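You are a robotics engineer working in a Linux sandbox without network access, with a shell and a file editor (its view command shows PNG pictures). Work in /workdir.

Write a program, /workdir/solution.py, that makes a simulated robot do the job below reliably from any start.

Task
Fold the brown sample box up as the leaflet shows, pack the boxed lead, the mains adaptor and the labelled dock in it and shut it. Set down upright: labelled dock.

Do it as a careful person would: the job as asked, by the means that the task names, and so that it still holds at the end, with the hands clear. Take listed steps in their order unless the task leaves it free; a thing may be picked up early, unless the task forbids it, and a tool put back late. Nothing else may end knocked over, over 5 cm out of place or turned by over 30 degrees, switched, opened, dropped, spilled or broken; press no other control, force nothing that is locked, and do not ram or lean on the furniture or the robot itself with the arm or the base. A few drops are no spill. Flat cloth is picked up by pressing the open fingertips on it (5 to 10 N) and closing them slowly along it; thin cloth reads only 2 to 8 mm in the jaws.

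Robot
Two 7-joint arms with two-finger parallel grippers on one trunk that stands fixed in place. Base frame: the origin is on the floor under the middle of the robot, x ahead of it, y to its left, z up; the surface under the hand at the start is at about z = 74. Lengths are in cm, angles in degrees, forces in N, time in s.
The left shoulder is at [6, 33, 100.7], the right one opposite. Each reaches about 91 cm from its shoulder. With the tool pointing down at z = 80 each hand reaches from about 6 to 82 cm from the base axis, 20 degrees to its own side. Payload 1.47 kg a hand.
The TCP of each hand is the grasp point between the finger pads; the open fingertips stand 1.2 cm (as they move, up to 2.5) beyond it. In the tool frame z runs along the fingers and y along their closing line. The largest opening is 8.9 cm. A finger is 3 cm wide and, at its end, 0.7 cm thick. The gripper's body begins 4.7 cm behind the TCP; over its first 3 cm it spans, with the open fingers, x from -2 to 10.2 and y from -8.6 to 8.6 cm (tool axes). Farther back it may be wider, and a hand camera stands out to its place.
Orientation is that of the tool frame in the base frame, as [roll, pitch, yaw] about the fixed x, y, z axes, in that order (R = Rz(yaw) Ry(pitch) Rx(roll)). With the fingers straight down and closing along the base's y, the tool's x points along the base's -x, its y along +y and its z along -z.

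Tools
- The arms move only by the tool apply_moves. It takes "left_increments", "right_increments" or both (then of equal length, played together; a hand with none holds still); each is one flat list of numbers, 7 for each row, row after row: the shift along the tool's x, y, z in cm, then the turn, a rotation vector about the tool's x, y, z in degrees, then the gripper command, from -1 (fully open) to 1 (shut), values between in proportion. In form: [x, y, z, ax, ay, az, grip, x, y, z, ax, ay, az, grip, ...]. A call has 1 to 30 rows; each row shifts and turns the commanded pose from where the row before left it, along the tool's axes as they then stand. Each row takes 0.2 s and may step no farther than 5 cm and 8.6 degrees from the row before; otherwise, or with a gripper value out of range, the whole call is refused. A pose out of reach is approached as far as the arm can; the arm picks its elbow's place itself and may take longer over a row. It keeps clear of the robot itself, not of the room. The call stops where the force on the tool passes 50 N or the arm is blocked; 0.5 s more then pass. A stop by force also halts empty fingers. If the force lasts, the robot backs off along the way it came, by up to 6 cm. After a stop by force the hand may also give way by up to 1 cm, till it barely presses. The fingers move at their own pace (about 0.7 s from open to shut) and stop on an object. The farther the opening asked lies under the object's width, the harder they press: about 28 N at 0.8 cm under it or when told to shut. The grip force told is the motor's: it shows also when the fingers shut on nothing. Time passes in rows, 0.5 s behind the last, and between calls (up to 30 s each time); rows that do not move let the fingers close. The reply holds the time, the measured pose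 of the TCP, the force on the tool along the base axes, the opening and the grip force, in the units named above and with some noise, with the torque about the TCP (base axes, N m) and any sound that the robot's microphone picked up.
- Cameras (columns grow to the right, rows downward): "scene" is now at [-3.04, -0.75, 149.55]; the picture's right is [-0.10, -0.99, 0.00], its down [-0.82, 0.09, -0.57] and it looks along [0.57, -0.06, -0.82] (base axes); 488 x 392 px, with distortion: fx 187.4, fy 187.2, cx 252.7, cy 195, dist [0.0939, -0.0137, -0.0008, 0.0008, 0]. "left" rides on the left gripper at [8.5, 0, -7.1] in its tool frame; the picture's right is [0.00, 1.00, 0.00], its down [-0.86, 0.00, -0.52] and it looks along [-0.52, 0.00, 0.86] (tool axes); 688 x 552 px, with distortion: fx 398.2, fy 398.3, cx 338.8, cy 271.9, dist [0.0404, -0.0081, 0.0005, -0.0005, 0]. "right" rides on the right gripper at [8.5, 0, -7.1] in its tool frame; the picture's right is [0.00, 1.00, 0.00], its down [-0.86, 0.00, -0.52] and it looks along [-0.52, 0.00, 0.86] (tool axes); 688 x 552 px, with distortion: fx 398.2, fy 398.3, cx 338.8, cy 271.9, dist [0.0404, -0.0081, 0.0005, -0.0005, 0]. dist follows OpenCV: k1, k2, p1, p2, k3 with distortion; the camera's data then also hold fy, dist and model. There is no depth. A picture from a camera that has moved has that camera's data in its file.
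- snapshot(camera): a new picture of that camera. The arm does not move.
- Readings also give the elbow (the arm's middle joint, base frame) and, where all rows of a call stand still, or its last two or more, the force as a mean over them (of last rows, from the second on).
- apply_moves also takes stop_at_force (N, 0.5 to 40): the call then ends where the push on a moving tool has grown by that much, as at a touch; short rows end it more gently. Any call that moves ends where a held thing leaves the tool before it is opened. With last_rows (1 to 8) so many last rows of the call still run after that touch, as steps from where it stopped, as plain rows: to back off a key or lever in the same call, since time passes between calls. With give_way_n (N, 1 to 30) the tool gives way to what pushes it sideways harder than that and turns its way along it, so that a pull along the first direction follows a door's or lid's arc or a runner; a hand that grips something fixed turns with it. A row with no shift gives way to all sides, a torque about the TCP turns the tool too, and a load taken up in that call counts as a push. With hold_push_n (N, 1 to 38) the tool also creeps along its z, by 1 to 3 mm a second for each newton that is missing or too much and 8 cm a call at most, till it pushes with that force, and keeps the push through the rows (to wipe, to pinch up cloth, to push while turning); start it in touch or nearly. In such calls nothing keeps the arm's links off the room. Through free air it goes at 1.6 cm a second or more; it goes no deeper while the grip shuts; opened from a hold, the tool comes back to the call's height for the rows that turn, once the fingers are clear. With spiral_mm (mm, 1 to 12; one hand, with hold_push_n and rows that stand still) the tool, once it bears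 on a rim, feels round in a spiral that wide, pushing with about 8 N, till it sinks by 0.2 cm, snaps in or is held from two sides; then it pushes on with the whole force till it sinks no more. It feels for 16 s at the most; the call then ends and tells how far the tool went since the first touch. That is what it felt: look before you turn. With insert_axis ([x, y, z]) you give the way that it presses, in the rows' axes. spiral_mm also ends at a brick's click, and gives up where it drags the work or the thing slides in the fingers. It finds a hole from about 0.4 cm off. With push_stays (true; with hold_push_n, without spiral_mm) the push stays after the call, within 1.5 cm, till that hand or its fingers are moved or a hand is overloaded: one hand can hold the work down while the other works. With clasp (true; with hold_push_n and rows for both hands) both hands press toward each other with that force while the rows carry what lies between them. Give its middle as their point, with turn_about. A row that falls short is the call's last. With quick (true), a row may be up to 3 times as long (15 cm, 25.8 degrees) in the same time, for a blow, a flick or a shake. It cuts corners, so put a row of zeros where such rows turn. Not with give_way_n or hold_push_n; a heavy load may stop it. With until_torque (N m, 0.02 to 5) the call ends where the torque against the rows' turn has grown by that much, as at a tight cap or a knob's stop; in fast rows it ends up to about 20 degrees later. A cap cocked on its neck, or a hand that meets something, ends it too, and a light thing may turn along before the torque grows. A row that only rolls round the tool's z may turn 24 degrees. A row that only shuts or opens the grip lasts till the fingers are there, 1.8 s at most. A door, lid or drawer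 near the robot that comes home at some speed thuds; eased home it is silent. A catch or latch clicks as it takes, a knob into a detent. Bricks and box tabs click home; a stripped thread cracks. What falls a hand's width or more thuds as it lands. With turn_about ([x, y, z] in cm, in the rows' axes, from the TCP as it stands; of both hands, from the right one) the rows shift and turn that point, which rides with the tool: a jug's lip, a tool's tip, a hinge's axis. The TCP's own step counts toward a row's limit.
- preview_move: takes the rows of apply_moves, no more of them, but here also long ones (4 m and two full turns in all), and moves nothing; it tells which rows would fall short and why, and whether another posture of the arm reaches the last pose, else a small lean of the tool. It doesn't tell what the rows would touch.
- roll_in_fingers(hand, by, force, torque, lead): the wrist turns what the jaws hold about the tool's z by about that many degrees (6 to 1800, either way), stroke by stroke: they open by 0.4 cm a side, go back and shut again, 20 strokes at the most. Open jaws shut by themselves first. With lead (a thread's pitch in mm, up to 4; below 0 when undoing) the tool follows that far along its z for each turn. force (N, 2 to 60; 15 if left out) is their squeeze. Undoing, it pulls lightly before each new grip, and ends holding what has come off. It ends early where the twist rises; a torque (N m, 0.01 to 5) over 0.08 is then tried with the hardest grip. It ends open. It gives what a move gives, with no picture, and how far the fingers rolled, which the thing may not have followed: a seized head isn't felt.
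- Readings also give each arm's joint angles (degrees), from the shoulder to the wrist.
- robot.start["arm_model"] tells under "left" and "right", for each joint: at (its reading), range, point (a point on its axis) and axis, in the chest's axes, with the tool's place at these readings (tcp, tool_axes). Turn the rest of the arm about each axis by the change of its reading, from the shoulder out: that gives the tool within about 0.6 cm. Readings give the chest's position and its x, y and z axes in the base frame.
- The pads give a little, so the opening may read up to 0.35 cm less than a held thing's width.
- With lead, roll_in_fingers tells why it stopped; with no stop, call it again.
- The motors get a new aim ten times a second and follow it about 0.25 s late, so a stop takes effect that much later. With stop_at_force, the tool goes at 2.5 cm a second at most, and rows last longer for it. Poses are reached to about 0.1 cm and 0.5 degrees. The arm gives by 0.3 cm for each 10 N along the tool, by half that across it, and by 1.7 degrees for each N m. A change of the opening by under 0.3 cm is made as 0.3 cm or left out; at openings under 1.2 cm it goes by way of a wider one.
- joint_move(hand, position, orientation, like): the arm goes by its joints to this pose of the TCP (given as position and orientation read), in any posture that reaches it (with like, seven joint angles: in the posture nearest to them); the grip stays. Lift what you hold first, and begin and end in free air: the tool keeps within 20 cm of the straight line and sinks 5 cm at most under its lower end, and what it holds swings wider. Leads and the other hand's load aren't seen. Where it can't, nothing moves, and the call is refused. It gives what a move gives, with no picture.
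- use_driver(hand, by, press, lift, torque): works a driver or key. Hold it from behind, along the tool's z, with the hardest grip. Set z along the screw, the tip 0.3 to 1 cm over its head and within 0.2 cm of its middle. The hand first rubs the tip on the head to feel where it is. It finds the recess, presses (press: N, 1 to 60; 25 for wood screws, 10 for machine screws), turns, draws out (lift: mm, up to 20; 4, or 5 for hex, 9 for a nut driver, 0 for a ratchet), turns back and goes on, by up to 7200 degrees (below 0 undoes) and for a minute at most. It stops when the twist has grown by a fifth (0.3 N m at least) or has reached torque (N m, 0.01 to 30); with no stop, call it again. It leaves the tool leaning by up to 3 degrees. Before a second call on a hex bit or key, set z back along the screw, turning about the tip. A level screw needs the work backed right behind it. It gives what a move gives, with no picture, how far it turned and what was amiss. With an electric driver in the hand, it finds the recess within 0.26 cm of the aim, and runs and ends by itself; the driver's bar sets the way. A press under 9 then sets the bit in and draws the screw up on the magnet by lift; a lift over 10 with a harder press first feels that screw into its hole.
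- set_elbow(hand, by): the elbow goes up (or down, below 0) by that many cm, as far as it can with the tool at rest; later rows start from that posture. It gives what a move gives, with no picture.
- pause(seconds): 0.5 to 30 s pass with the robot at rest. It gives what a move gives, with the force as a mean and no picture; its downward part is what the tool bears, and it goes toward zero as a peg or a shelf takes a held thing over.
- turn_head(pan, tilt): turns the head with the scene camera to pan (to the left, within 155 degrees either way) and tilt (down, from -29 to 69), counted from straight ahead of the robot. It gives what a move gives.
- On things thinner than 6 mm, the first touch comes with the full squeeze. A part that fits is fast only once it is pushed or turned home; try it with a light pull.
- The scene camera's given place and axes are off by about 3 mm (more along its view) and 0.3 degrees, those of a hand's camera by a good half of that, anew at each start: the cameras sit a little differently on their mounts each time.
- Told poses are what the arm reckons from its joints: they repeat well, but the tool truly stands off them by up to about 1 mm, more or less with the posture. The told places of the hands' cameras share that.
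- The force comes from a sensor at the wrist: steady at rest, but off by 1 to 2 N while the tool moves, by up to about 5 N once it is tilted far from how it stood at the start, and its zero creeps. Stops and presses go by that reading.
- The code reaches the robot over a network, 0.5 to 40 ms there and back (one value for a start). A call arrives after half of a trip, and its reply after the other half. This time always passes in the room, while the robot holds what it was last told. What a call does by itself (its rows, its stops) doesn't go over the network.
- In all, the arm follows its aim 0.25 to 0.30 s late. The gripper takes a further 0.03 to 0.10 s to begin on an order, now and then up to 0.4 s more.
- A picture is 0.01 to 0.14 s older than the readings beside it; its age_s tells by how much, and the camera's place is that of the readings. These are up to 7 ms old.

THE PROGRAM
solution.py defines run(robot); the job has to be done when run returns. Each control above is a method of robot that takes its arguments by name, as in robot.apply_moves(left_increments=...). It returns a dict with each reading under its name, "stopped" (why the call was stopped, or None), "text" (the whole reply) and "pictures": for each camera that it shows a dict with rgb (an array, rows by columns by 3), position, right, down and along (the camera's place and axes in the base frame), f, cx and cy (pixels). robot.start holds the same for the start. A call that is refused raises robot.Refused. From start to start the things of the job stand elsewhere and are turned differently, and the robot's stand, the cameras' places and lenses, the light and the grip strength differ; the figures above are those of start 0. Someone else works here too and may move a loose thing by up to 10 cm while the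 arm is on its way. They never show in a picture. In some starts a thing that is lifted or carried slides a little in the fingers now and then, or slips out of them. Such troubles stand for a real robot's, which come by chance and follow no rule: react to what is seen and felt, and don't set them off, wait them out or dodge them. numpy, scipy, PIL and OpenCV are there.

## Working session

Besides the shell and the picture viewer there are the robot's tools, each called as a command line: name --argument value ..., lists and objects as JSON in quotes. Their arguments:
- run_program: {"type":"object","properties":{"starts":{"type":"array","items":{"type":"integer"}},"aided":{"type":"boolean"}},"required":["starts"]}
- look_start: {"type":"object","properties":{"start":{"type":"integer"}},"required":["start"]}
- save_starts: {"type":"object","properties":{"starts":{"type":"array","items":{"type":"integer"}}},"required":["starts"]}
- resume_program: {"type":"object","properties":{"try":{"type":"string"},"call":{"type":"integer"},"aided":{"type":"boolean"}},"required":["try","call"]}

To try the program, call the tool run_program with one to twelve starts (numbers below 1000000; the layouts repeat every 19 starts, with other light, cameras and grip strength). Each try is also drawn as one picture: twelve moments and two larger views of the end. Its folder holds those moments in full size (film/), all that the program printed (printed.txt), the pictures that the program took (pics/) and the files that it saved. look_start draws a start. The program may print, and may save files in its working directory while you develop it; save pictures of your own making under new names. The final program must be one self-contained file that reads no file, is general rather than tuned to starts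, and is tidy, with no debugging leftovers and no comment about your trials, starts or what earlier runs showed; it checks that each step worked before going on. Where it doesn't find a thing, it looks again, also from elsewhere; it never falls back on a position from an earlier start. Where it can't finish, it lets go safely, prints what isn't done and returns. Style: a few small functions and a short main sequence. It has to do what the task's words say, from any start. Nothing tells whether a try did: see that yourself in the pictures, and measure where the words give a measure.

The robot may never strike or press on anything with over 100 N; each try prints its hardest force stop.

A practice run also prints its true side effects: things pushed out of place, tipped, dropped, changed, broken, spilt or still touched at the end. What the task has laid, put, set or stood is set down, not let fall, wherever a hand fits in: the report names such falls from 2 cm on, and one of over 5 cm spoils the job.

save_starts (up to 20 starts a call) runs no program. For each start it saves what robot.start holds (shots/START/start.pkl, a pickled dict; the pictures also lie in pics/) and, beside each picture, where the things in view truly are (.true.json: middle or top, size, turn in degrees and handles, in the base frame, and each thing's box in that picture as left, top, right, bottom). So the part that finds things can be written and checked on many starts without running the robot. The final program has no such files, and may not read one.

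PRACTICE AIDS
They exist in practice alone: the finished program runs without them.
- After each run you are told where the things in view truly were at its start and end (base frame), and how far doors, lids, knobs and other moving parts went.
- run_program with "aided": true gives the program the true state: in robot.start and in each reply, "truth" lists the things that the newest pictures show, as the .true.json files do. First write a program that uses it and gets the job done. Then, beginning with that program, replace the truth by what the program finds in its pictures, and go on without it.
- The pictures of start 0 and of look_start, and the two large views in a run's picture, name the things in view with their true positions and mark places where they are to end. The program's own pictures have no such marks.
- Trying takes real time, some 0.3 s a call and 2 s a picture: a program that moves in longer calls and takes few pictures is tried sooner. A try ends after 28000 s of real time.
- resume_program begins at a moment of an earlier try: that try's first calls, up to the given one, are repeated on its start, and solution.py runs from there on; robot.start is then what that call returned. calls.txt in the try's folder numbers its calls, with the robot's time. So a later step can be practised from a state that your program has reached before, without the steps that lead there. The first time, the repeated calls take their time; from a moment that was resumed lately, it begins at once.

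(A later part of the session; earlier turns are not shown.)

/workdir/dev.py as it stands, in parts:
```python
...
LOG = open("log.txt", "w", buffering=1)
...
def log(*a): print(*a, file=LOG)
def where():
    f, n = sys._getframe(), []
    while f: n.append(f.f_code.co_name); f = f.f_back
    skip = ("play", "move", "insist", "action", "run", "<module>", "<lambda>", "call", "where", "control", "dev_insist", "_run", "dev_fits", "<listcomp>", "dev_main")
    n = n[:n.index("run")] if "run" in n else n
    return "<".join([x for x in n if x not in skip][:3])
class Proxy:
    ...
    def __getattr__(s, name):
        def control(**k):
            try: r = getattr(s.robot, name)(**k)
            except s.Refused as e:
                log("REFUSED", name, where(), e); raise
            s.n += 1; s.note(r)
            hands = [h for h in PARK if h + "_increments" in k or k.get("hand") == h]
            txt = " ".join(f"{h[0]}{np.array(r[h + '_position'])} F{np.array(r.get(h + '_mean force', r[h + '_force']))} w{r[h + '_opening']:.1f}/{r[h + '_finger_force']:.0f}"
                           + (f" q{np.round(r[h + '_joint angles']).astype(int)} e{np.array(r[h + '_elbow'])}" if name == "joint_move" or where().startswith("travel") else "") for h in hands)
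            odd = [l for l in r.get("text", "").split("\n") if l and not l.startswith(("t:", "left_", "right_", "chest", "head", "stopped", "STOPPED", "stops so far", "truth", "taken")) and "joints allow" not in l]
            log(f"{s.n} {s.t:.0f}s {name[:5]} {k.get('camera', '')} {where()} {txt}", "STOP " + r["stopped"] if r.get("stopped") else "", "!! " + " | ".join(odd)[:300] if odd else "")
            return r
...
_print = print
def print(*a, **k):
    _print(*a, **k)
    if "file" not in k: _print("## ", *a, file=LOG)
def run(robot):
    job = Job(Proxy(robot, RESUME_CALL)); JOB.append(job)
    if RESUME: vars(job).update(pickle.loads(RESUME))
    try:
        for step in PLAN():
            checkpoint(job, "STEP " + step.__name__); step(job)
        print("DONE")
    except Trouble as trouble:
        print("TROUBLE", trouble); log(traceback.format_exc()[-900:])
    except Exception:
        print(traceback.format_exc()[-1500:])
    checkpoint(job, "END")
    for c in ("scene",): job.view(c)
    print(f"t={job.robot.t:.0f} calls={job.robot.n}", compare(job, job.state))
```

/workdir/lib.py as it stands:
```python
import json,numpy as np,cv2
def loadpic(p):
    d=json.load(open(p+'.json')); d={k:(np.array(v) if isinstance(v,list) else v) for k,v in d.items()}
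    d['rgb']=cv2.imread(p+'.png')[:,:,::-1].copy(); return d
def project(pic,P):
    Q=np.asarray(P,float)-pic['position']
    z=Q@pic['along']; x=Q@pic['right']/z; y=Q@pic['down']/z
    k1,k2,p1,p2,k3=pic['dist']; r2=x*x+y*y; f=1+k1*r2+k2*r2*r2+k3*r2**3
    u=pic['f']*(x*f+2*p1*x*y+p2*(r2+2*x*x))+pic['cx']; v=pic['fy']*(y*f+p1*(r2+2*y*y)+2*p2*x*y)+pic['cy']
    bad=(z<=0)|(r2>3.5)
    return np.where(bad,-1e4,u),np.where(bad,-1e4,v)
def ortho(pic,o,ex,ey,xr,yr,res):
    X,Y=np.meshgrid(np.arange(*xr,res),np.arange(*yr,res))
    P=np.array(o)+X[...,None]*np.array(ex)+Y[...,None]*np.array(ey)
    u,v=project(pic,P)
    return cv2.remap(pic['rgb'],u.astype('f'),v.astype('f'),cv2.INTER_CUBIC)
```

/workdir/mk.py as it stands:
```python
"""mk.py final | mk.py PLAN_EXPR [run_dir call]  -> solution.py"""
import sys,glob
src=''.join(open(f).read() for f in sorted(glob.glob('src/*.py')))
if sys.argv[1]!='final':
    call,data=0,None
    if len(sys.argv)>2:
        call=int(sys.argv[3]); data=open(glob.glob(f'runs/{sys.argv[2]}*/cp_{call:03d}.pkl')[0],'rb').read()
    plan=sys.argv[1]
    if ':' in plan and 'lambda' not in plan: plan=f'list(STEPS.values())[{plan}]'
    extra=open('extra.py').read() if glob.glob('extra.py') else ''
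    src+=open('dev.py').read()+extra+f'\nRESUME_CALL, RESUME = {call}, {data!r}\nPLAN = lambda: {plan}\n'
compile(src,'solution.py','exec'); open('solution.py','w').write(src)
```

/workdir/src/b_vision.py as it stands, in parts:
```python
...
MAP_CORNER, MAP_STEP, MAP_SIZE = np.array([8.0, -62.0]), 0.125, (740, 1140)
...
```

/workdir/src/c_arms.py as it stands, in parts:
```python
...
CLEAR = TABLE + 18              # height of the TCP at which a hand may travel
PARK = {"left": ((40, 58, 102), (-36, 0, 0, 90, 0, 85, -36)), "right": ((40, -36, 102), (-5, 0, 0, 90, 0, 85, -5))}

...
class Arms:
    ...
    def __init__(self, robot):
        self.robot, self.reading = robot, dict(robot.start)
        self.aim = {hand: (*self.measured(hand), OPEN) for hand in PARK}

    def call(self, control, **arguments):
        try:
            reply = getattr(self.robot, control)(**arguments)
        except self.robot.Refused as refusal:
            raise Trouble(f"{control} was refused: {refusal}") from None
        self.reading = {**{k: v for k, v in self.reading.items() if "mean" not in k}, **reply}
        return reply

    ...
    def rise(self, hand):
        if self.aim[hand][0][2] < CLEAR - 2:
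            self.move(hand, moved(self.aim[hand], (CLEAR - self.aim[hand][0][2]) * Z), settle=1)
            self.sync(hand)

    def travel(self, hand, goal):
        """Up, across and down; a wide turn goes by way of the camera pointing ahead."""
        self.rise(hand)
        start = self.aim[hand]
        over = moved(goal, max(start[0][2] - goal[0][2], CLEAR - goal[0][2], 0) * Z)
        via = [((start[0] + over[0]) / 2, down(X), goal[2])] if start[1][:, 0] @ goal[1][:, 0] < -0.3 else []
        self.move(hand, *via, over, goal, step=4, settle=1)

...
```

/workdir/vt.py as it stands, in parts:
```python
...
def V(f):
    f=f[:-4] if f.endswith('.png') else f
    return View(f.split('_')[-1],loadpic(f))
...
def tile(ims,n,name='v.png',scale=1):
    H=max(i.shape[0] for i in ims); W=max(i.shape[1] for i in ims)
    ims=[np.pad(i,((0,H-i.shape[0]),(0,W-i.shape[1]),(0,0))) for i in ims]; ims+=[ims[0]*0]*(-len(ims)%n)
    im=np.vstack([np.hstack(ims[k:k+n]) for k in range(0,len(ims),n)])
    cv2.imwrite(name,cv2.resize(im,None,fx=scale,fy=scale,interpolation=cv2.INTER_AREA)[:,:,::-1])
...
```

```bash
cd /workdir && sed -n 5p runs/041_start6/log.txt; grep -c STOP runs/041_start6/log.txt; head -5 runs/041_start6/calls.txt; ls runs/041_start6 runs/041_start6/film | tr '\n' ' '; python3 - <<'EOF'
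import pickle
for s in range(19):
    r=pickle.load(open(f'/workdir/shots/{s}/start.pkl','rb'))
    print(s,r['right_position'],r['right_joint angles'],r['right_elbow'],r['left_position'],r['left_joint angles'])
EOF
```

```text
4 8s joint  park<survey<find_box r[ 47.  -25.6 102.1] F[-0.4  0.   0.3] w8.9/0 q[  42  -14  -30  120   -4   72 -123] e[  5.9 -36.6 130.2] STOP stopped (right hand): the arm was blocked; the commanded pose is now the measured one !! the right forearm leant on something, up to 21 N
1
1 1.2 s apply_moves
2 4.4 s joint_move
3 5.5 s apply_moves
4 8.2 s joint_move
5 9.3 s turn_head
runs/041_start6: calls.txt cp_000.pkl cp_006.pkl cp_192.pkl film film.png fit_006.pkl fit_021.pkl fit_036.pkl fit_051.pkl fit_066.pkl fit_068.pkl fit_083.pkl fit_098.pkl fit_113.pkl fit_128.pkl fit_130.pkl fit_145.pkl fit_160.pkl fit_175.pkl fit_190.pkl fit_192.pkl log.txt pics printed.txt solution.py  runs/041_start6/film: 00_0s.png 01_36s.png 02_54s.png 03_85s.png 04_120s.png 05_156s.png 06_190s.png 07_257s.png 08_326s.png 09_399s.png 10_434s.png 11_436s.png 0 [39.78, -23.58, 105.33] [50.4, -29.0, -27.4, 126.6, -13.0, 79.8, -151.6] [1.41, -42.32, 128.59] [44.6, 12.32, 104.31] [40.9, -8.4, -11.8, 113.4, -1.9, 74.7, -150.2]
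1 [44.95, -23.15, 98.2] [64.4, -19.6, -45.2, 128.1, -15.0, 66.9, -153.1] [6.6, -40.3, 129.52] [36.98, 12.85, 107.11] [61.1, -23.3, -22.6, 120.7, -8.9, 81.1, -138.4]
2 [41.51, -20.49, 105.35] [61.6, -25.1, -34.3, 122.3, -14.1, 79.1, -147.3] [4.49, -41.91, 129.1] [43.6, 15.5, 102.13] [39.8, -12.5, -13.5, 120.7, -3.1, 71.5, -152.4]
3 [37.37, -27.32, 108.2] [58.6, -39.4, -32.9, 125.5, -20.2, 89.2, -147.5] [0.5, -47.5, 126.1] [46.07, 4.78, 100.42] [29.4, 2.6, 5.9, 107.8, -0.3, 69.6, -144.6]
4 [49.36, -37.79, 107.64] [-88.8, -28.5, 65.4, 106.7, 25.7, 86.4, 151.9] [10.5, -20.91, 127.5] [46.23, 2.85, 107.9] [26.5, 4.8, 10.9, 92.9, -0.9, 82.2, -142.4]
5 [40.66, -22.07, 106.28] [20.3, -22.5, -2.3, 123.3, -0.9, 79.2, -161.7] [0.13, -35.39, 129.8] [46.28, 20.8, 102.81] [74.4, -18.8, -50.6, 118.4, -14.7, 74.2, -150.5]
6 [48.64, -22.14, 99.4] [65.2, -10.1, -47.9, 119.6, -8.1, 67.4, -159.1] [8.8, -36.2, 130.22] [42.29, 18.82, 101.2] [37.0, -17.5, -13.9, 126.8, -4.4, 70.2, -154.8]
7 [41.88, -19.68, 107.37] [35.3, -19.1, -12.4, 118.2, -4.1, 80.5, -155.7] [2.79, -36.69, 130.08] [42.07, 19.3, 105.98] [39.8, -19.0, -16.0, 120.0, -5.3, 78.3, -154.4]
8 [38.36, -26.09, 107.85] [39.7, -31.1, -20.4, 125.2, -10.4, 84.4, -157.0] [-1.31, -41.4, 128.3] [45.61, 8.04, 99.23] [28.4, -1.2, 3.8, 114.1, 0.1, 67.1, -147.8]
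9 [37.72, -10.52, 107.41] [48.7, -17.8, -11.2, 117.1, -3.5, 80.4, -141.4] [4.09, -36.7, 130.19] [40.22, 22.89, 104.12] [76.9, -37.9, -45.4, 126.5, -26.2, 82.9, -138.3]
10 [44.52, -23.0, 98.0] [39.4, -15.4, -22.8, 129.5, -6.5, 64.8, -159.9] [4.89, -36.58, 130.2] [42.83, 17.55, 106.09] [59.0, -18.5, -30.8, 117.4, -9.6, 78.8, -148.6]
11 [43.71, -15.23, 103.6] [55.1, -13.6, -26.8, 118.2, -6.3, 74.1, -149.3] [6.61, -36.31, 130.32] [36.41, 14.26, 107.89] [63.3, -26.5, -24.5, 121.3, -10.8, 83.2, -137.7]
12 [42.26, -18.83, 101.68] [35.2, -17.4, -12.3, 126.0, -3.8, 71.1, -155.2] [3.5, -36.1, 130.2] [49.76, 19.34, 98.2] [116.3, -48.7, -75.9, 113.8, -47.2, 84.4, -126.8]
13 [43.39, -31.15, 101.8] [-65.2, -38.6, 53.0, 126.8, 30.3, 80.3, 155.3] [3.22, -16.88, 125.61] [50.5, 15.75, 98.04] [13.7, 0.9, 7.5, 113.7, -0.2, 65.4, -158.7]
14 [41.35, -20.91, 104.08] [27.5, -20.7, -7.3, 125.2, -2.6, 75.3, -158.6] [1.39, -36.1, 130.0] [44.6, 22.14, 105.03] [69.6, -22.9, -44.9, 118.4, -16.3, 78.7, -149.7]
15 [43.39, -16.07, 105.89] [56.1, -15.4, -27.7, 115.8, -7.2, 78.0, -149.3] [6.21, -37.1, 130.2] [42.27, 18.84, 105.29] [60.7, -21.4, -32.9, 120.4, -11.7, 78.2, -148.0]
16 [43.21, -16.47, 99.45] [52.9, -14.5, -26.5, 125.9, -7.0, 67.3, -150.2] [6.21, -36.59, 130.2] [42.96, 17.26, 105.33] [74.4, -21.8, -43.0, 117.9, -15.1, 78.8, -143.4]
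17 [33.93, -19.59, 97.94] [43.9, -33.8, -15.5, 144.3, -9.2, 68.7, -145.7] [-1.69, -42.39, 127.9] [44.63, 12.54, 103.82] [40.8, -8.4, -12.0, 114.2, -1.8, 74.0, -150.5]
18 [42.25, -18.62, 107.58] [42.4, -18.1, -17.4, 116.6, -5.5, 80.8, -153.3] [3.78, -37.1, 130.1] [53.34, 21.31, 98.09] [5.2, 3.0, 8.8, 111.2, -0.5, 65.8, -165.7]
```

```bash
cd /workdir && cat > t9.py <<'EOF'
exec(open('vt.py').read())
MAP_CORNER=np.array([8.0,-80.0]); MAP_SIZE=(740,1400)
ims=[]
for s in range(19):
    v=V(f'shots/{s}/pics/000_scene')
    m=v.mask['mat']; out=[]
    for x in (45,55,65):
        c=int((x-8)/MAP_STEP); col=m[:,c-8:c+8].mean(1)>0.6; i=np.flatnonzero(col)
        out.append((round(i[0]*MAP_STEP-80,1),round(i[-1]*MAP_STEP-80,1)))
    print(s,out)
    im=np.clip(v.rgb*1.3,0,255).astype(np.uint8).copy()
    for y in (-50,-33,0,33,60): cv2.line(im,(0,int((y+80)*8)),(739,int((y+80)*8)),(255,0,0),2)
    im=np.ascontiguousarray(im.transpose(1,0,2)[::-1,::-1]); cv2.putText(im,str(s),(20,90),0,3,(255,255,0),6); ims.append(im)
tile(ims,4,scale=0.27)
EOF
python3 t9.py
```

```text
0 [(np.float64(-53.4), np.float64(70.1)), (np.float64(-53.5), np.float64(70.2)), (np.float64(-53.2), np.float64(70.4))]
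1 [(np.float64(-52.6), np.float64(71.0)), (np.float64(-52.5), np.float64(71.0)), (np.float64(-52.5), np.float64(71.0))]
2 [(np.float64(-54.2), np.float64(70.5)), (np.float64(-54.1), np.float64(70.5)), (np.float64(-54.1), np.float64(70.5))]
3 [(np.float64(-59.6), np.float64(64.2)), (np.float64(-59.6), np.float64(64.2)), (np.float64(-59.6), np.float64(64.2))]
4 [(np.float64(-42.9), np.float64(70.5)), (np.float64(-49.0), np.float64(70.5)), (np.float64(-53.4), np.float64(70.5))]
5 [(np.float64(-48.4), np.float64(76.5)), (np.float64(-48.2), np.float64(76.5)), (np.float64(-48.2), np.float64(76.5))]
6 [(np.float64(-49.2), np.float64(75.0)), (np.float64(-49.1), np.float64(75.0)), (np.float64(-49.1), np.float64(74.9))]
7 [(np.float64(-49.1), np.float64(75.2)), (np.float64(-49.2), np.float64(75.4)), (np.float64(-49.1), np.float64(75.4))]
8 [(np.float64(-54.4), np.float64(69.9)), (np.float64(-54.2), np.float64(69.6)), (np.float64(-54.2), np.float64(69.6))]
9 [(np.float64(-48.5), np.float64(75.1)), (np.float64(-48.4), np.float64(75.1)), (np.float64(-48.2), np.float64(75.0))]
10 [(np.float64(-48.9), np.float64(74.2)), (np.float64(-48.9), np.float64(75.1)), (np.float64(-48.9), np.float64(75.1))]
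11 [(np.float64(-48.8), np.float64(75.1)), (np.float64(-48.8), np.float64(75.5)), (np.float64(-48.8), np.float64(75.6))]
12 [(np.float64(-47.8), np.float64(75.4)), (np.float64(-47.6), np.float64(75.5)), (np.float64(-47.8), np.float64(75.4))]
13 [(np.float64(-49.2), np.float64(74.4)), (np.float64(-49.2), np.float64(74.4)), (np.float64(-49.1), np.float64(74.4))]
14 [(np.float64(-48.1), np.float64(75.0)), (np.float64(-48.1), np.float64(75.0)), (np.float64(-48.0), np.float64(75.1))]
15 [(np.float64(-48.1), np.float64(74.6)), (np.float64(-48.1), np.float64(74.6)), (np.float64(-48.0), np.float64(74.6))]
16 [(np.float64(-48.9), np.float64(74.6)), (np.float64(-49.0), np.float64(74.8)), (np.float64(-48.9), np.float64(74.8))]
17 [(np.float64(-54.0), np.float64(70.1)), (np.float64(-54.0), np.float64(70.2)), (np.float64(-54.0), np.float64(70.2))]
18 [(np.float64(-48.5), np.float64(74.6)), (np.float64(-48.5), np.float64(74.6)), (np.float64(-48.5), np.float64(74.6))]
```

View /workdir/v.png

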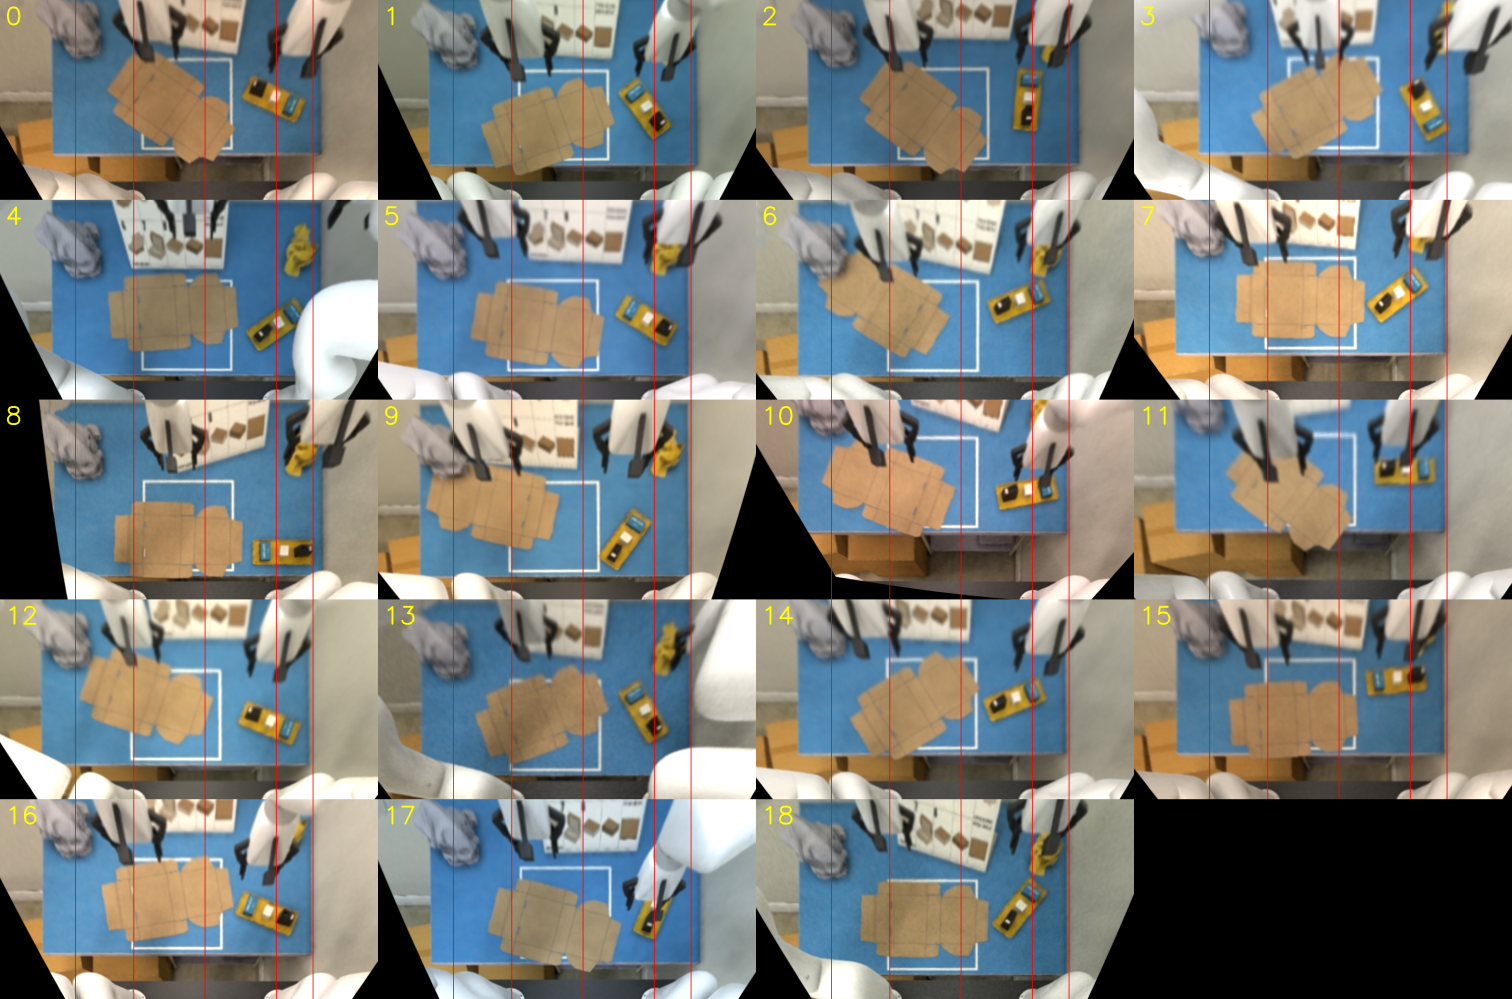

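```bash
cd /workdir && python3 - <<'EOF'
import re
p='src/c_arms.py'; s=open(p).read()
s=s.replace('''        self.rise(hand)
        start = self.aim[hand]
        over =''','''        self.rise(hand)
        if abs(self.reading[hand + "_elbow"][1]) > ELBOW_LIMIT[hand]:
            self.call("set_elbow", hand=hand, by=10)
        start = self.aim[hand]
        over =''')
s=s.replace('''PARK = {"left"''','''ELBOW_LIMIT = {"left": 45, "right": 35}     # farther out, the forearm may meet a wall
PARK = {"left"''')
s=s.replace('''self.robot, self.reading = robot, dict(robot.start)''','''self.robot, self.reading, self.heard = robot, dict(robot.start), ""''')
open(p,'w').write(s)
p='dev.py'; s=open(p).read()
s=s.replace('''if name == "joint_move" or where().startswith("travel") else "") for h in hands)''','''if name != "apply_moves" or w.startswith("travel") else "") for h in hands)''')
s=s.replace('''            hands = [h for''','''            w = where(); hands = [h for''')
s=s.replace('''    if "file" not in k: _print("## ", *a, file=LOG)''','''    if "file" not in k: _print("## ", *a, file=LOG)
    if a and a[0] == "Not yet:":
        FAILS.append(1)
        if len(FAILS) >= MAXFAIL: raise RuntimeError("too many")
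FAILS, MAXFAIL = [], 3''')
s=s.replace('print(traceback.format_exc()[-1500:])','print(traceback.format_exc()[-300:]); log(traceback.format_exc()[-1500:])')
open(p,'w').write(s)
EOF
python3 mk.py 0:
```

```text
(no output)
```

run_program --starts '[5,10,11,8]' --aided true

```text
start 5: the program ran to its end; ended at 635 s after 289 calls; force stops 3, the hardest at 54 N; side effects: none; picture: runs/042_start5/film.png
truly, at the start (base frame, cm): brown sample box middle [42.7, 27.3, 74.1], turned 170.0 degrees; boxed lead middle [48.0, -22.5, 75.4], turned -30.0 degrees; brown sample box inside top [42.7, 27.1, 74.3], turned 170.0 degrees; mains adaptor middle [43.7, -29.5, 75.7], turned -35.0 degrees; labelled dock middle [39.2, -36.8, 76.8], turned -28.0 degrees; brown sample box back wall middle [40.8, 15.6, 74.1], turned to -0.0 degrees (shut 90.0, open 0.0); brown sample box left back ear middle [55.0, 13.8, 74.1], turned to 0.0 degrees (shut 90.0, open 0.0); brown sample box left side middle [56.8, 24.9, 74.1], turned to 0.0 degrees (shut 90.0, open 0.0); yellow tray middle [43.7, -29.5, 74.6], turned -32.0 degrees; brown sample box lid middle [38.9, 4.5, 74.1], turned to 0.0 degrees (shut 90.0, open 0.0); brown sample box front wall middle [44.7, 38.9, 74.1], turned to -0.0 degrees (shut 90.0, open 0.0); brown sample box right back ear middle [26.8, 18.5, 74.1], turned to 0.0 degrees (shut 90.0, open 0.0); brown sample box left lid wing middle [51.8, 1.9, 74.1], turned to 0.0 degrees (shut 90.0, open 0.0); brown sample box left front ear middle [58.7, 36.0, 74.1], turned to -0.0 degrees (shut 90.0, open 0.0); brown sample box right side middle [28.6, 29.6, 74.1], turned to 0.0 degrees (shut 90.0, open 0.0); brown sample box wall top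 middle [45.3, 42.4, 74.1], turned to -0.0 degrees (shut 90.0, open 0.0)
truly, at the end (base frame, cm): brown sample box middle [45.5, 26.0, 74.2], turned 178.0 degrees; boxed lead middle [48.0, -22.5, 75.4], turned -30.0 degrees; brown sample box inside top [45.5, 25.8, 74.3], turned 178.0 degrees; mains adaptor middle [43.7, -29.5, 75.7], turned -35.0 degrees; labelled dock middle [39.2, -36.8, 76.8], turned -28.0 degrees; yellow tray middle [43.7, -29.5, 74.6], turned -32.0 degrees; brown sample box wall top middle [45.8, 34.3, 80.5], turned to 79.7 degrees (shut 90.0, open 0.0); brown sample box inner wall middle [45.8, 33.9, 77.5], turned to 99.5 degrees (shut 90.0, open 0.0); brown sample box lid flap middle [44.5, -8.0, 74.2], turned to 0.0 degrees (shut 90.0, open 0.0); grey t-shirt middle [72.7, 61.7, 78.4], its own corners (two of the hem, then the upper outer ends) [[73.5, 52.3, 74.3], [70.9, 62.7, 74.2], [85.2, 53.6, 75.2], [66.8, 54.9, 74.1]], the middle of its top edge [75.9, 72.6, 74.4], 12% lying open; brown sample box right side middle [34.3, 26.3, 77.3], turned to 88.8 degrees (shut 90.0, open 0.0); polishing cloth middle [74.4, -37.8, 76.2], its own corners [[74.2, -35.4, 74.3], [64.8, -38.6, 74.1], [76.6, -34.5, 79.1], [85.9, -39.0, 74.1]], 19% lying open; brown sample box left side middle [56.8, 25.6, 77.3], turned to 88.8 degrees (shut 90.0, open 0.0)
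truly, parts that move: brown sample box back wall turns from 90 (shut) to 0 (open) degrees: -0 at the start, -0 to -0 on the way, 0 at the end; brown sample box left back ear turns from 90 (shut) to 0 (open) degrees: 0 at the start, -42.4 to 141.8 on the way, 83.1 at the end; brown sample box left side turns from 90 (shut) to 0 (open) degrees: 0 at the start, 0 to 150.7 on the way, 88.8 at the end; brown sample box lid turns from 90 (shut) to 0 (open) degrees: 0 at the start, 0 to 0 on the way, -0 at the end; brown sample box front wall turns from 90 (shut) to 0 (open) degrees: -0 at the start, -0 to 92.6 on the way, 89.6 at the end; brown sample box right back ear turns from 90 (shut) to 0 (open) degrees: 0 at the start, -47.5 to 142.9 on the way, 83.7 at the end; brown sample box left lid wing turns from 90 (shut) to 0 (open) degrees: 0 at the start, 0 to 0 on the way, 0 at the end; brown sample box left front ear turns from 90 (shut) to 0 (open) degrees: -0 at the start, -42.5 to 141.8 on the way, 89.6 at the end
Not yet: stopped in row 11 (left hand): the force on the tool passed its limit at 54 N (the readings are from after the stop); the commanded pose is now the measured one
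Not yet: stopped in row 3 (left hand): the force on the tool passed its limit at 54 N (the readings are from after the stop); the commanded pose is now the measured one
Not yet: stopped in row 3 (left hand): the force on the tool passed its limit at 52 N (the readings are from after the stop); the commanded pose is now the measured one
^^^^^^^^
  File "solution.py", line 524, in insist
    print("Not yet:", trouble)
    ~~~~~^^^^^^^^^^^^^^^^^^^^^
  File "solution.py", line 1079, in print
    if len(FAILS) >= MAXFAIL: raise RuntimeError("too many")
                              ^^^^^^^^^^^^^^^^^^^^^^^^^^^^^^
RuntimeError: too many

t=635 calls=289 (45.5,26.0,88.4) err(0.0,0.0,0.4) tilt 0/0 fr=86/90 to=80/80 in=100/100 s+=88/89 e++=83/90 e-+=85/84 s-=87/89 e+-=82/90 e--=84/83

start 10: the program ran to its end; ended at 479 s after 215 calls; force stops 0; side effects: sample box inner is still touched; picture: runs/042_start10/film.png
truly, at the start (base frame, cm): brown sample box middle [57.1, 26.3, 74.1], turned -20.0 degrees; boxed lead middle [58.2, -38.2, 75.4], turned -167.0 degrees; brown sample box inside top [57.1, 26.5, 74.3], turned -20.0 degrees; mains adaptor middle [56.7, -30.2, 75.7], turned -172.0 degrees; labelled dock middle [55.0, -21.8, 76.8], turned -165.0 degrees; yellow tray middle [56.7, -30.2, 74.6], turned -169.0 degrees; brown sample box left front ear middle [39.7, 20.8, 74.1], turned to -0.0 degrees (shut 90.0, open 0.0); brown sample box front wall middle [52.9, 15.2, 74.1], turned to -0.0 degrees (shut 90.0, open 0.0); brown sample box wall top middle [51.7, 12.0, 74.1], turned to 0.0 degrees (shut 90.0, open 0.0); brown sample box inner wall middle [50.5, 8.8, 74.1], turned to 0.0 degrees (shut 90.0, open 0.0); brown sample box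 left side middle [43.6, 31.3, 74.1], turned to 0.0 degrees (shut 90.0, open 0.0); brown sample box right front ear middle [66.5, 10.8, 74.1], turned to -0.0 degrees (shut 90.0, open 0.0); brown sample box left back ear middle [47.6, 41.9, 74.1], turned to 0.0 degrees (shut 90.0, open 0.0); brown sample box back wall middle [61.2, 37.4, 74.1], turned to -0.0 degrees (shut 90.0, open 0.0); brown sample box right side middle [70.5, 21.3, 74.1], turned to 0.0 degrees (shut 90.0, open 0.0)
truly, at the end (base frame, cm): brown sample box middle [49.3, 21.7, 74.2], turned 0.0 degrees; boxed lead middle [58.2, -38.2, 75.4], turned -167.0 degrees; brown sample box inside top [49.3, 21.8, 74.3], turned 0.0 degrees; mains adaptor middle [56.7, -30.2, 75.7], turned -172.0 degrees; labelled dock middle [55.0, -21.8, 76.8], turned -165.0 degrees; brown sample box inner wall middle [49.4, 2.9, 74.1], turned to 0.0 degrees (shut 90.0, open 0.0); brown sample box wall top middle [49.4, 6.3, 74.1], turned to -0.0 degrees (shut 90.0, open 0.0); brown sample box front wall middle [49.3, 9.8, 74.2], turned to -0.0 degrees (shut 90.0, open 0.0); brown sample box right front ear middle [61.6, 10.5, 77.2], turned to -12.5 degrees (shut 90.0, open 0.0); brown sample box right side middle [60.9, 21.7, 77.3], turned to 81.3 degrees (shut 90.0, open 0.0); brown sample box left front ear middle [36.1, 10.6, 76.8], turned to -23.9 degrees (shut 90.0, open 0.0); brown sample box left back ear middle [39.9, 29.8, 78.0], turned to 91.9 degrees (shut 90.0, open 0.0); brown sample box right back ear middle [57.9, 30.4, 77.7], turned to 82.9 degrees (shut 90.0, open 0.0); brown sample box left side middle [37.2, 21.6, 77.2], turned to 72.8 degrees (shut 90.0, open 0.0); brown sample box back wall middle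 [49.2, 33.5, 74.2], turned to -0.0 degrees (shut 90.0, open 0.0); brown sample box lid middle [49.1, 44.8, 74.2], turned to 0.0 degrees (shut 90.0, open 0.0)
truly, parts that move: brown sample box left front ear turns from 90 (shut) to 0 (open) degrees: -0 at the start, -48.3 to -0 on the way, -23.9 at the end; brown sample box front wall turns from 90 (shut) to 0 (open) degrees: -0 at the start, -0 to 0.1 on the way, -0 at the end; brown sample box wall top turns from 90 (shut) to 0 (open) degrees: 0 at the start, -0.1 to 0 on the way, -0 at the end; brown sample box inner wall turns from 90 (shut) to 0 (open) degrees: 0 at the start, 0 to 0.1 on the way, 0 at the end; brown sample box left side turns from 90 (shut) to 0 (open) degrees: 0 at the start, 0 to 152.1 on the way, 72.8 at the end; brown sample box right front ear turns from 90 (shut) to 0 (open) degrees: -0 at the start, -27.9 to -0 on the way, -12.5 at the end; brown sample box left back ear turns from 90 (shut) to 0 (open) degrees: 0 at the start, -48.3 to 154.6 on the way, 91.9 at the end; brown sample box back wall turns from 90 (shut) to 0 (open) degrees: -0 at the start, -0.2 to -0 on the way, -0 at the end
Not yet: it does not stay as it should
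Not yet: it does not stay as it should
Not yet: it does not stay as it should
^^^^^^^^
  File "solution.py", line 524, in insist
    print("Not yet:", trouble)
    ~~~~~^^^^^^^^^^^^^^^^^^^^^
  File "solution.py", line 1079, in print
    if len(FAILS) >= MAXFAIL: raise RuntimeError("too many")
                              ^^^^^^^^^^^^^^^^^^^^^^^^^^^^^^
RuntimeError: too many

t=479 calls=215 (49.2,21.7,-89.6) err(-0.1,-0.0,0.4) tilt 0/0 s+=82/81 e++=-13/-12 e-+=83/83 s-=89/73 e+-=-23/-24 e--=-35/92

start 11: the program ran to its end; ended at 427 s after 195 calls; force stops 0; side effects: none; picture: runs/042_start11/film.png
truly, at the start (base frame, cm): brown sample box middle [59.5, 28.0, 74.1], turned 142.0 degrees; boxed lead middle [65.7, -38.3, 75.4], turned -175.0 degrees; brown sample box inside top [59.4, 27.9, 74.3], turned 142.0 degrees; mains adaptor middle [65.3, -30.1, 75.7], turned 180.0 degrees; labelled dock middle [64.9, -21.6, 76.8], turned -173.0 degrees; brown sample box right lid wing middle [34.8, 17.4, 74.1], turned to 0.0 degrees (shut 90.0, open 0.0); brown sample box lid flap middle [38.8, 1.1, 74.1], turned to -0.0 degrees (shut 90.0, open 0.0); brown sample box lid middle [45.4, 9.7, 74.1], turned to -0.0 degrees (shut 90.0, open 0.0); brown sample box left lid wing middle [55.6, 1.4, 74.1], turned to 0.0 degrees (shut 90.0, open 0.0); brown sample box right back ear middle [41.3, 27.8, 74.1], turned to 0.0 degrees (shut 90.0, open 0.0); brown sample box back wall middle [52.3, 18.7, 74.1], turned to -0.0 degrees (shut 90.0, open 0.0); yellow tray middle [65.3, -30.1, 74.6], turned -177.0 degrees; brown sample box right side middle [48.2, 36.8, 74.1], turned to 0.0 degrees (shut 90.0, open 0.0); brown sample box left back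 ear middle [64.0, 10.4, 74.1], turned to 0.0 degrees (shut 90.0, open 0.0)
truly, at the end (base frame, cm): brown sample box middle [60.6, 24.6, 74.2], turned 174.0 degrees; boxed lead middle [65.7, -38.3, 75.4], turned -175.0 degrees; brown sample box inside top [60.6, 24.5, 74.3], turned 174.0 degrees; mains adaptor middle [65.3, -30.1, 75.7], turned 180.0 degrees; labelled dock middle [64.9, -21.6, 76.8], turned -173.0 degrees; brown sample box right front ear middle [47.6, 37.4, 74.2], turned to 0.0 degrees (shut 90.0, open 0.0); yellow tray middle [65.3, -30.1, 74.6], turned -177.0 degrees; brown sample box inner wall middle [62.7, 43.3, 74.2], turned to -0.0 degrees (shut 90.0, open 0.0); brown sample box wall top middle [62.3, 39.8, 74.2], turned to 0.0 degrees (shut 90.0, open 0.0); brown sample box front wall middle [61.9, 36.4, 74.2], turned to 0.0 degrees (shut 90.0, open 0.0); brown sample box lid flap middle [56.7, -9.1, 74.2], turned to 0.0 degrees (shut 90.0, open 0.0); brown sample box right side middle [46.4, 26.2, 74.2], turned to 0.0 degrees (shut 90.0, open 0.0)
truly, parts that move: brown sample box right lid wing turns from 90 (shut) to 0 (open) degrees: 0 at the start, 0 to 0.1 on the way, 0.1 at the end; brown sample box lid flap turns from 90 (shut) to 0 (open) degrees: -0 at the start, -0 to -0 on the way, 0 at the end; brown sample box lid turns from 90 (shut) to 0 (open) degrees: -0 at the start, -0 to -0 on the way, 0 at the end; brown sample box left lid wing turns from 90 (shut) to 0 (open) degrees: 0 at the start, 0 to 0 on the way, 0 at the end; brown sample box right back ear turns from 90 (shut) to 0 (open) degrees: 0 at the start, 0 to 0 on the way, 0 at the end; brown sample box back wall turns from 90 (shut) to 0 (open) degrees: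 -0 at the start, -0 to -0 on the way, -0 at the end; brown sample box right side turns from 90 (shut) to 0 (open) degrees: 0 at the start, 0 to 0 on the way, 0 at the end; brown sample box left back ear turns from 90 (shut) to 0 (open) degrees: 0 at the start, 0 to 0 on the way, 0 at the end
Not yet: the card does not slide to its place
Not yet: the card does not slide to its place
Not yet: the card does not slide to its place
^^^^^^^^
  File "solution.py", line 524, in insist
    print("Not yet:", trouble)
    ~~~~~^^^^^^^^^^^^^^^^^^^^^
  File "solution.py", line 1079, in print
    if len(FAILS) >= MAXFAIL: raise RuntimeError("too many")
                              ^^^^^^^^^^^^^^^^^^^^^^^^^^^^^^
RuntimeError: too many

t=426 calls=195 (61.6,24.9,83.5) err(1.0,0.3,-0.5) tilt 0/0

start 8: the program ran to its end; ended at 827 s after 372 calls; force stops 2, the hardest at 54 N; side effects: none; picture: runs/042_start8/film.png
truly, at the start (base frame, cm): brown sample box middle [35.4, 20.0, 74.1], turned 178.0 degrees; boxed lead middle [29.3, -26.8, 75.4], turned 2.0 degrees; brown sample box inside top [35.4, 19.8, 74.3], turned 178.0 degrees; mains adaptor middle [29.3, -35.0, 75.7], turned -3.0 degrees; labelled dock middle [29.2, -43.5, 76.8], turned 4.0 degrees; brown sample box left back ear middle [49.4, 8.3, 74.1], turned to 0.0 degrees (shut 90.0, open 0.0); brown sample box back wall middle [35.1, 8.2, 74.1], turned to -0.0 degrees (shut 90.0, open 0.0); brown sample box left lid wing middle [47.9, -3.9, 74.1], turned to 0.0 degrees (shut 90.0, open 0.0); brown sample box left side middle [49.7, 19.6, 74.1], turned to 0.0 degrees (shut 90.0, open 0.0); brown sample box lid middle [34.8, -3.1, 74.1], turned to 0.0 degrees (shut 90.0, open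 0.0); brown sample box left front ear middle [50.0, 30.9, 74.1], turned to -0.0 degrees (shut 90.0, open 0.0); brown sample box lid flap middle [34.5, -14.0, 74.1], turned to -0.0 degrees (shut 90.0, open 0.0); brown sample box right back ear middle [20.8, 9.1, 74.1], turned to 0.0 degrees (shut 90.0, open 0.0); brown sample box front wall middle [35.7, 31.8, 74.1], turned to -0.0 degrees (shut 90.0, open 0.0); yellow tray middle [29.3, -35.0, 74.6], turned 0.0 degrees; brown sample box right lid wing middle [21.6, -3.2, 74.1], turned to 0.0 degrees (shut 90.0, open 0.0)
truly, at the end (base frame, cm): brown sample box middle [44.7, 22.7, 74.1], turned -179.0 degrees; boxed lead middle [29.3, -26.8, 75.4], turned 2.0 degrees; brown sample box inside top [44.7, 22.5, 74.3], turned -179.0 degrees; mains adaptor middle [29.3, -35.0, 75.7], turned -3.0 degrees; labelled dock middle [29.2, -43.5, 76.8], turned 4.0 degrees; yellow tray middle [29.3, -35.0, 74.6], turned 0.0 degrees; brown sample box lid flap middle [45.3, -6.9, 86.3], turned to 56.1 degrees (shut 90.0, open 0.0); brown sample box wall top middle [44.6, 31.1, 80.5], turned to 78.9 degrees (shut 90.0, open 0.0); brown sample box front wall middle [44.6, 31.4, 77.3], turned to 89.7 degrees (shut 90.0, open 0.0); brown sample box inner wall middle [44.6, 30.7, 77.5], turned to 100.4 degrees (shut 90.0, open 0.0); grey t-shirt middle [72.8, 56.6, 78.4], its own corners (two of the hem, then the upper outer ends) [[73.5, 47.3, 74.3], [70.9, 57.7, 74.2], [85.2, 48.6, 75.2], [66.8, 49.8, 74.1]], the middle of its top edge [75.9, 67.6, 74.4], 12% lying open; brown sample box right lid wing middle [34.5, 1.4, 82.7], turned to 91.8 degrees (shut 90.0, open 0.0); brown sample box lid middle [45.1, 1.0, 80.3], turned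 to -1.5 degrees (shut 90.0, open 0.0); polishing cloth middle [74.4, -42.8, 76.2], its own corners [[74.2, -40.5, 74.3], [64.8, -43.6, 74.1], [76.6, -39.5, 79.1], [85.9, -44.0, 74.1]], 19% lying open; brown sample box right side middle [33.5, 22.5, 77.3], turned to 88.8 degrees (shut 90.0, open 0.0)
truly, parts that move: brown sample box left back ear turns from 90 (shut) to 0 (open) degrees: 0 at the start, -35.7 to 142.8 on the way, 82.8 at the end; brown sample box back wall turns from 90 (shut) to 0 (open) degrees: -0 at the start, -0.1 to 77.7 on the way, 25.9 at the end; brown sample box left lid wing turns from 90 (shut) to 0 (open) degrees: 0 at the start, 0 to 0.1 on the way, 0.1 at the end; brown sample box left side turns from 90 (shut) to 0 (open) degrees: 0 at the start, 0 to 149 on the way, 88.8 at the end; brown sample box lid turns from 90 (shut) to 0 (open) degrees: 0 at the start, -1.5 to 1.2 on the way, -1.5 at the end; brown sample box left front ear turns from 90 (shut) to 0 (open) degrees: -0 at the start, -35.7 to 140.8 on the way, 89.6 at the end; brown sample box lid flap turns from 90 (shut) to 0 (open) degrees: -0 at the start, -0 to 98.6 on the way, 56.1 at the end; brown sample box right back ear turns from 90 (shut) to 0 (open) degrees: 0 at the start, -48.2 to 141.2 on the way, 82.3 at the end
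Not yet: stopped in row 10 (left hand): the force on the tool passed its limit at 54 N (the readings are from after the stop); the commanded pose is now the measured one
Not yet: stopped in row 3 (left hand): the force on the tool passed its limit at 51 N (the readings are from after the stop); the commanded pose is now the measured one
TROUBLE the box or the tray is not to be seen
t=826 calls=372 (42.7,24.6,104.3) err(-2.0,1.9,13.3) tilt 26/0 fr=89/90 to=90/79 in=90/100 ba=26/26 fl=53/56 s+=89/89 w+=92/92 e++=86/90 e-+=86/82 s-=89/89 e+-=86/90 e--=86/83
```

```bash
cd /workdir; for s in 5 10 11 8; do ls -la --time-style=full-iso runs/042_start$s/cp_000.pkl runs/042_start$s/log.txt | awk '{print $7}' | cut -c1-8 | tr '\n' ' '; echo; done; grep -E "FIT|STOP|!!|CP|##" runs/042_start5/log.txt | cut -c1-200 | tail -n +12; echo; grep -A14 "roll_inner_wall" runs/042_start5/log.txt | cut -c1-130 | head -30
```

```text
10:58:03 11:12:14 
10:58:03 11:08:59 
10:58:03 11:06:52 
10:58:03 11:16:27 
   FIT 231cm 0.1s (45.0,25.5,86.4) err(-0.1,-0.1,0.4) tilt 0/0 s+=89/89 e++=-22/-24 e-+=-24/-24
== CP 70 bend<fold_sides
   FIT 242cm 0.1s (45.2,25.7,86.4) err(-0.0,-0.0,0.4) tilt 0/0 s+=89/89 e++=-24/-24 e-+=-24/-24
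   FIT 259cm 0.1s (45.1,26.0,87.1) err(0.0,0.1,0.1) tilt 0/0 s+=89/89 e++=-24/-24 e-+=-24/-24 s-=88/88 e+-=-18/-19 e--=-19/-19
== CP 100 STEP fold_ears
== CP 100 fold_ear<fold_ears
   FIT 276cm 0.1s (45.1,26.0,87.2) err(0.0,0.1,0.2) tilt 0/0 s+=89/89 e++=-24/-24 e-+=-24/-24 s-=88/88 e+-=-19/-19 e--=-19/-19
   FIT 281cm 0.1s (45.1,26.0,87.1) err(-0.1,0.1,0.1) tilt 0/0 s+=87/86 e++=83/84 e-+=-24/-24 s-=88/88 e+-=-19/-19 e--=-19/-19
== CP 118 fold_ear<fold_ears
   FIT 256cm 0.1s (45.2,26.0,87.1) err(-0.0,0.1,0.1) tilt 0/0 s+=87/86 e++=83/84 e-+=-24/-24 s-=88/88 e+-=-19/-19 e--=-19/-19
   FIT 260cm 0.1s (45.2,26.0,87.1) err(-0.0,0.1,0.1) tilt 0/0 s+=86/86 e++=83/84 e-+=-24/-24 s-=84/84 e+-=83/83 e--=-19/-19
== CP 135 fold_ear<fold_ears
   FIT 255cm 0.1s (45.2,25.9,87.2) err(-0.0,0.0,0.2) tilt 0/0 s+=87/86 e++=83/84 e-+=-24/-24 s-=84/84 e+-=83/83 e--=-19/-19
   FIT 231cm 0.1s (45.2,25.9,87.2) err(-0.0,0.0,0.2) tilt 0/0 s+=83/82 e++=83/83 e-+=84/84 s-=84/84 e+-=83/83 e--=-19/-19
== CP 154 fold_ear<fold_ears
   FIT 219cm 0.1s (45.2,26.0,87.2) err(0.0,0.1,0.2) tilt 0/0 s+=83/82 e++=83/83 e-+=85/84 s-=84/84 e+-=83/83 e--=-19/-19
   FIT 222cm 0.1s (45.2,26.0,87.2) err(0.0,0.1,0.2) tilt 0/0 s+=83/82 e++=83/83 e-+=85/84 s-=81/80 e+-=83/83 e--=84/83
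== CP 171 STEP fold_front
== CP 171 fold_front
   FIT 286cm 0.1s (45.4,26.3,87.2) err(0.0,0.1,0.2) tilt 0/0 s+=83/82 e++=83/83 e-+=85/84 s-=80/80 e+-=82/83 e--=84/83
196 434s apply  raise_wall<fold_front l[45.9 30.3 82.8] F[-3.  -0.1  6.9] w0.0/23 STOP stopped in row 11 (left hand): the force on the tool passed its limit at 54 N (the readings are from after the st
   FIT 143cm 0.1s (45.5,26.3,87.5) err(-0.1,0.0,0.5) tilt 0/0 fr=51/51 to=37/23 in=70/43 s+=83/82 e++=83/84 e-+=85/84 s-=80/81 e+-=82/83 e--=84/83
##  Not yet: stopped in row 11 (left hand): the force on the tool passed its limit at 54 N (the readings are from after the stop); the commanded pose is now the measured one
   FIT 238cm 0.1s (45.6,26.5,87.3) err(-0.1,0.1,0.3) tilt 0/0 fr=51/51 to=30/23 in=55/43 s+=83/82 e++=83/83 e-+=85/84 s-=81/81 e+-=82/83 e--=84/83
   FIT 231cm 0.1s (45.8,26.6,87.4) err(-0.0,0.0,0.4) tilt 0/0 fr=51/51 to=37/23 in=70/43 s+=83/82 e++=83/83 e-+=85/84 s-=81/81 e+-=82/83 e--=84/83
== CP 219 fold_front
233 521s apply  roll_inner_wall<roll<fold_front l[47.3 34.4 77.8] F[-0.2  0.9  2.6] w6.5/24 STOP stopped in row 3 (left hand): the force on the tool passed its limit at 54 N (the readings are from aft
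   FIT 118cm 0.1s (46.0,27.0,88.0) err(-0.1,0.1,0.0) tilt 0/0 fr=51/51 to=37/23 in=70/55 s+=83/88 e++=83/86 e-+=85/84 s-=83/88 e+-=82/86 e--=84/83
##  Not yet: stopped in row 3 (left hand): the force on the tool passed its limit at 54 N (the readings are from after the stop); the commanded pose is now the measured one
   FIT 121cm 0.1s (45.1,25.8,88.9) err(-0.0,0.1,-0.1) tilt 0/0 fr=52/46 to=37/23 in=70/54 s+=83/88 e++=83/85 e-+=85/84 s-=82/88 e+-=82/85 e--=84/83
   FIT 226cm 0.3s (45.2,25.9,88.7) err(-0.1,0.1,-0.3) tilt 0/0 fr=45/46 to=33/23 in=70/54 s+=88/88 e++=83/85 e-+=85/84 s-=88/88 e+-=82/85 e--=84/83
268 603s apply  roll_inner_wall<roll<fold_front l[45.5 33.9 78.7] F[ 0.9 -0.2 -0.8] w1.9/3 STOP stopped in row 4 (left hand): the held thing left the tool; the commanded pose is now the measured one 
279 619s apply  roll_inner_wall<roll<fold_front l[46.3 34.4 77.5] F[-1.1  0.2  3.5] w1.0/19 STOP stopped in row 3 (left hand): the force on the tool passed its limit at 52 N (the readings are from aft
   FIT 165cm 0.1s (45.5,26.0,88.4) err(0.0,0.0,0.4) tilt 0/0 fr=86/90 to=80/80 in=100/100 s+=88/89 e++=83/90 e-+=85/84 s-=87/89 e+-=82/90 e--=84/83
##  Not yet: stopped in row 3 (left hand): the force on the tool passed its limit at 52 N (the readings are from after the stop); the commanded pose is now the measured one
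##  ^^^^^^^^
== CP 288 END
##  t=635 calls=289 (45.5,26.0,88.4) err(0.0,0.0,0.4) tilt 0/0 fr=86/90 to=80/80 in=100/100 s+=88/89 e++=83/90 e-+=85/84 s-=87/89 e+-=82/90 e--=84/83

220 493s apply  travel<roll_inner_wall<roll l[46.4 40.7 88.2] F[ 1.2 -0.5 -0.6] w8.8/0 q[-24   6   0 127  30  66 -43] e[ 13.3  36.
221 495s apply  roll_inner_wall<roll<fold_front l[46.2 36.1 80.5] F[ 1.  -0.3 -0.6] w8.8/0  
222 499s apply  roll_inner_wall<roll<fold_front l[46.1 34.5 82.4] F[ 1.7  5.7 -0.6] w6.9/24  
223 506s apply  roll_inner_wall<roll<fold_front l[46.5 33.7 80.1] F[ -2.5 -15.1  17.9] w6.2/24  
224 508s apply  roll_inner_wall<roll<fold_front l[47.  33.9 79.2] F[-1.9 -8.6 12.5] w6.2/23  
225 509s apply  roll_inner_wall<roll<fold_front l[47.  34.  79.1] F[ -4.1 -14.3  17. ] w6.2/23  
226 512s apply  roll_inner_wall<roll<fold_front l[47.2 34.1 78.4] F[ -1.  -12.3  14.7] w6.4/26  
227 513s apply  roll_inner_wall<roll<fold_front l[47.2 34.1 78.2] F[ -0.9 -12.5  18.7] w6.5/25  
228 514s apply  roll_inner_wall<roll<fold_front l[47.2 34.1 78.2] F[ -2.5 -12.1  24.4] w6.5/25  
229 516s apply  roll_inner_wall<roll<fold_front l[47.2 34.1 78. ] F[ -1.6 -12.1  28.3] w6.5/25  
230 517s apply  roll_inner_wall<roll<fold_front l[47.3 34.2 77.9] F[ -2.8 -10.3  33. ] w6.7/25  
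231 518s apply  roll_inner_wall<roll<fold_front l[47.3 34.2 77.8] F[ -4.3 -11.1  38.8] w6.7/24  
232 520s apply  roll_inner_wall<roll<fold_front l[47.3 34.3 77.8] F[-6.4 -9.5 44.1] w6.8/24  
233 521s apply  roll_inner_wall<roll<fold_front l[47.3 34.4 77.8] F[-0.2  0.9  2.6] w6.5/24 STOP stopped in row 3 (left hand): the
234 522s apply  grip<park<survey l[47.4 34.4 77.8] F[-1.7  0.7  5.7] w8.5/0  
235 525s apply  rise<park<survey l[47.3 34.5 91.8] F[ 0.2 -0.7 -0.2] w8.5/0  
236 527s apply  rise<park<survey r[45.8 22.9 91.9] F[ 0.3 -0.8 -0.1] w0.0/23  
237 528s apply  travel<park<survey l[ 47.3  34.5 102. ] F[-0.1 -0.8 -0.4] w8.5/0 q[ 23 -36 -24 149 -24  36  10] e[ -5.5  40.3 127.
238 531s joint  park<survey<fold_front l[ 40.   57.9 102. ] F[ 0.2 -0.7 -0.2] w8.5/0 q[-35 -11  -1 120   0  71 -36] e[  5.6  32.9 
239 533s apply  travel<park<survey r[ 45.8  23.  102. ] F[ 0.2 -0.8  0.3] w0.0/23 q[ 29  25  27  88   9  43 138] e[ 19.6 -22.9 125
240 536s joint  park<survey<fold_front r[ 40. -36. 102.] F[-0.3 -0.2  0.3] w0.0/22 q[ -4 -27  -1 134  -1  73  -4] e[ -2.5 -32.6 12
241 537s turn_  survey<fold_front   
242 537s snaps scene view<dev_view<survey   
   FIT 118cm 0.1s (46.0,27.0,88.0) err(-0.1,0.1,0.0) tilt 0/0 fr=51/51 to=37/23 in=70/55 s+=83/88 e++=83/86 e-+=85/84 s-=83/88 e+-
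##  Not yet: stopped in row 3 (left hand): the force on the tool passed its limit at 54 N (the readings are from after the stop); 
243 541s apply  travel<press<pin l[46.  29.6 84.3] F[ 0.5 -0.5 -0.1] w0.0/23 q[-16   0  15 140  22  43 -20] e[ 11.1  33.1 130. ]  
244 544s apply  press<pin<slide_to l[46.1 29.6 77.2] F[ 0.5 -0.4 -0.2] w0.0/23  
245 546s apply  press<pin<slide_to l[46.  29.7 76.8] F[-3.  -0.5  8.5] w0.0/23  
--
264 589s apply  travel<roll_inner_wall<roll l[45.5 40.2 87.8] F[ 1.  -0.6 -0.4] w8.8/0 q[-24   4   0 130  30  64 -43] e[ 12.6  35.
```

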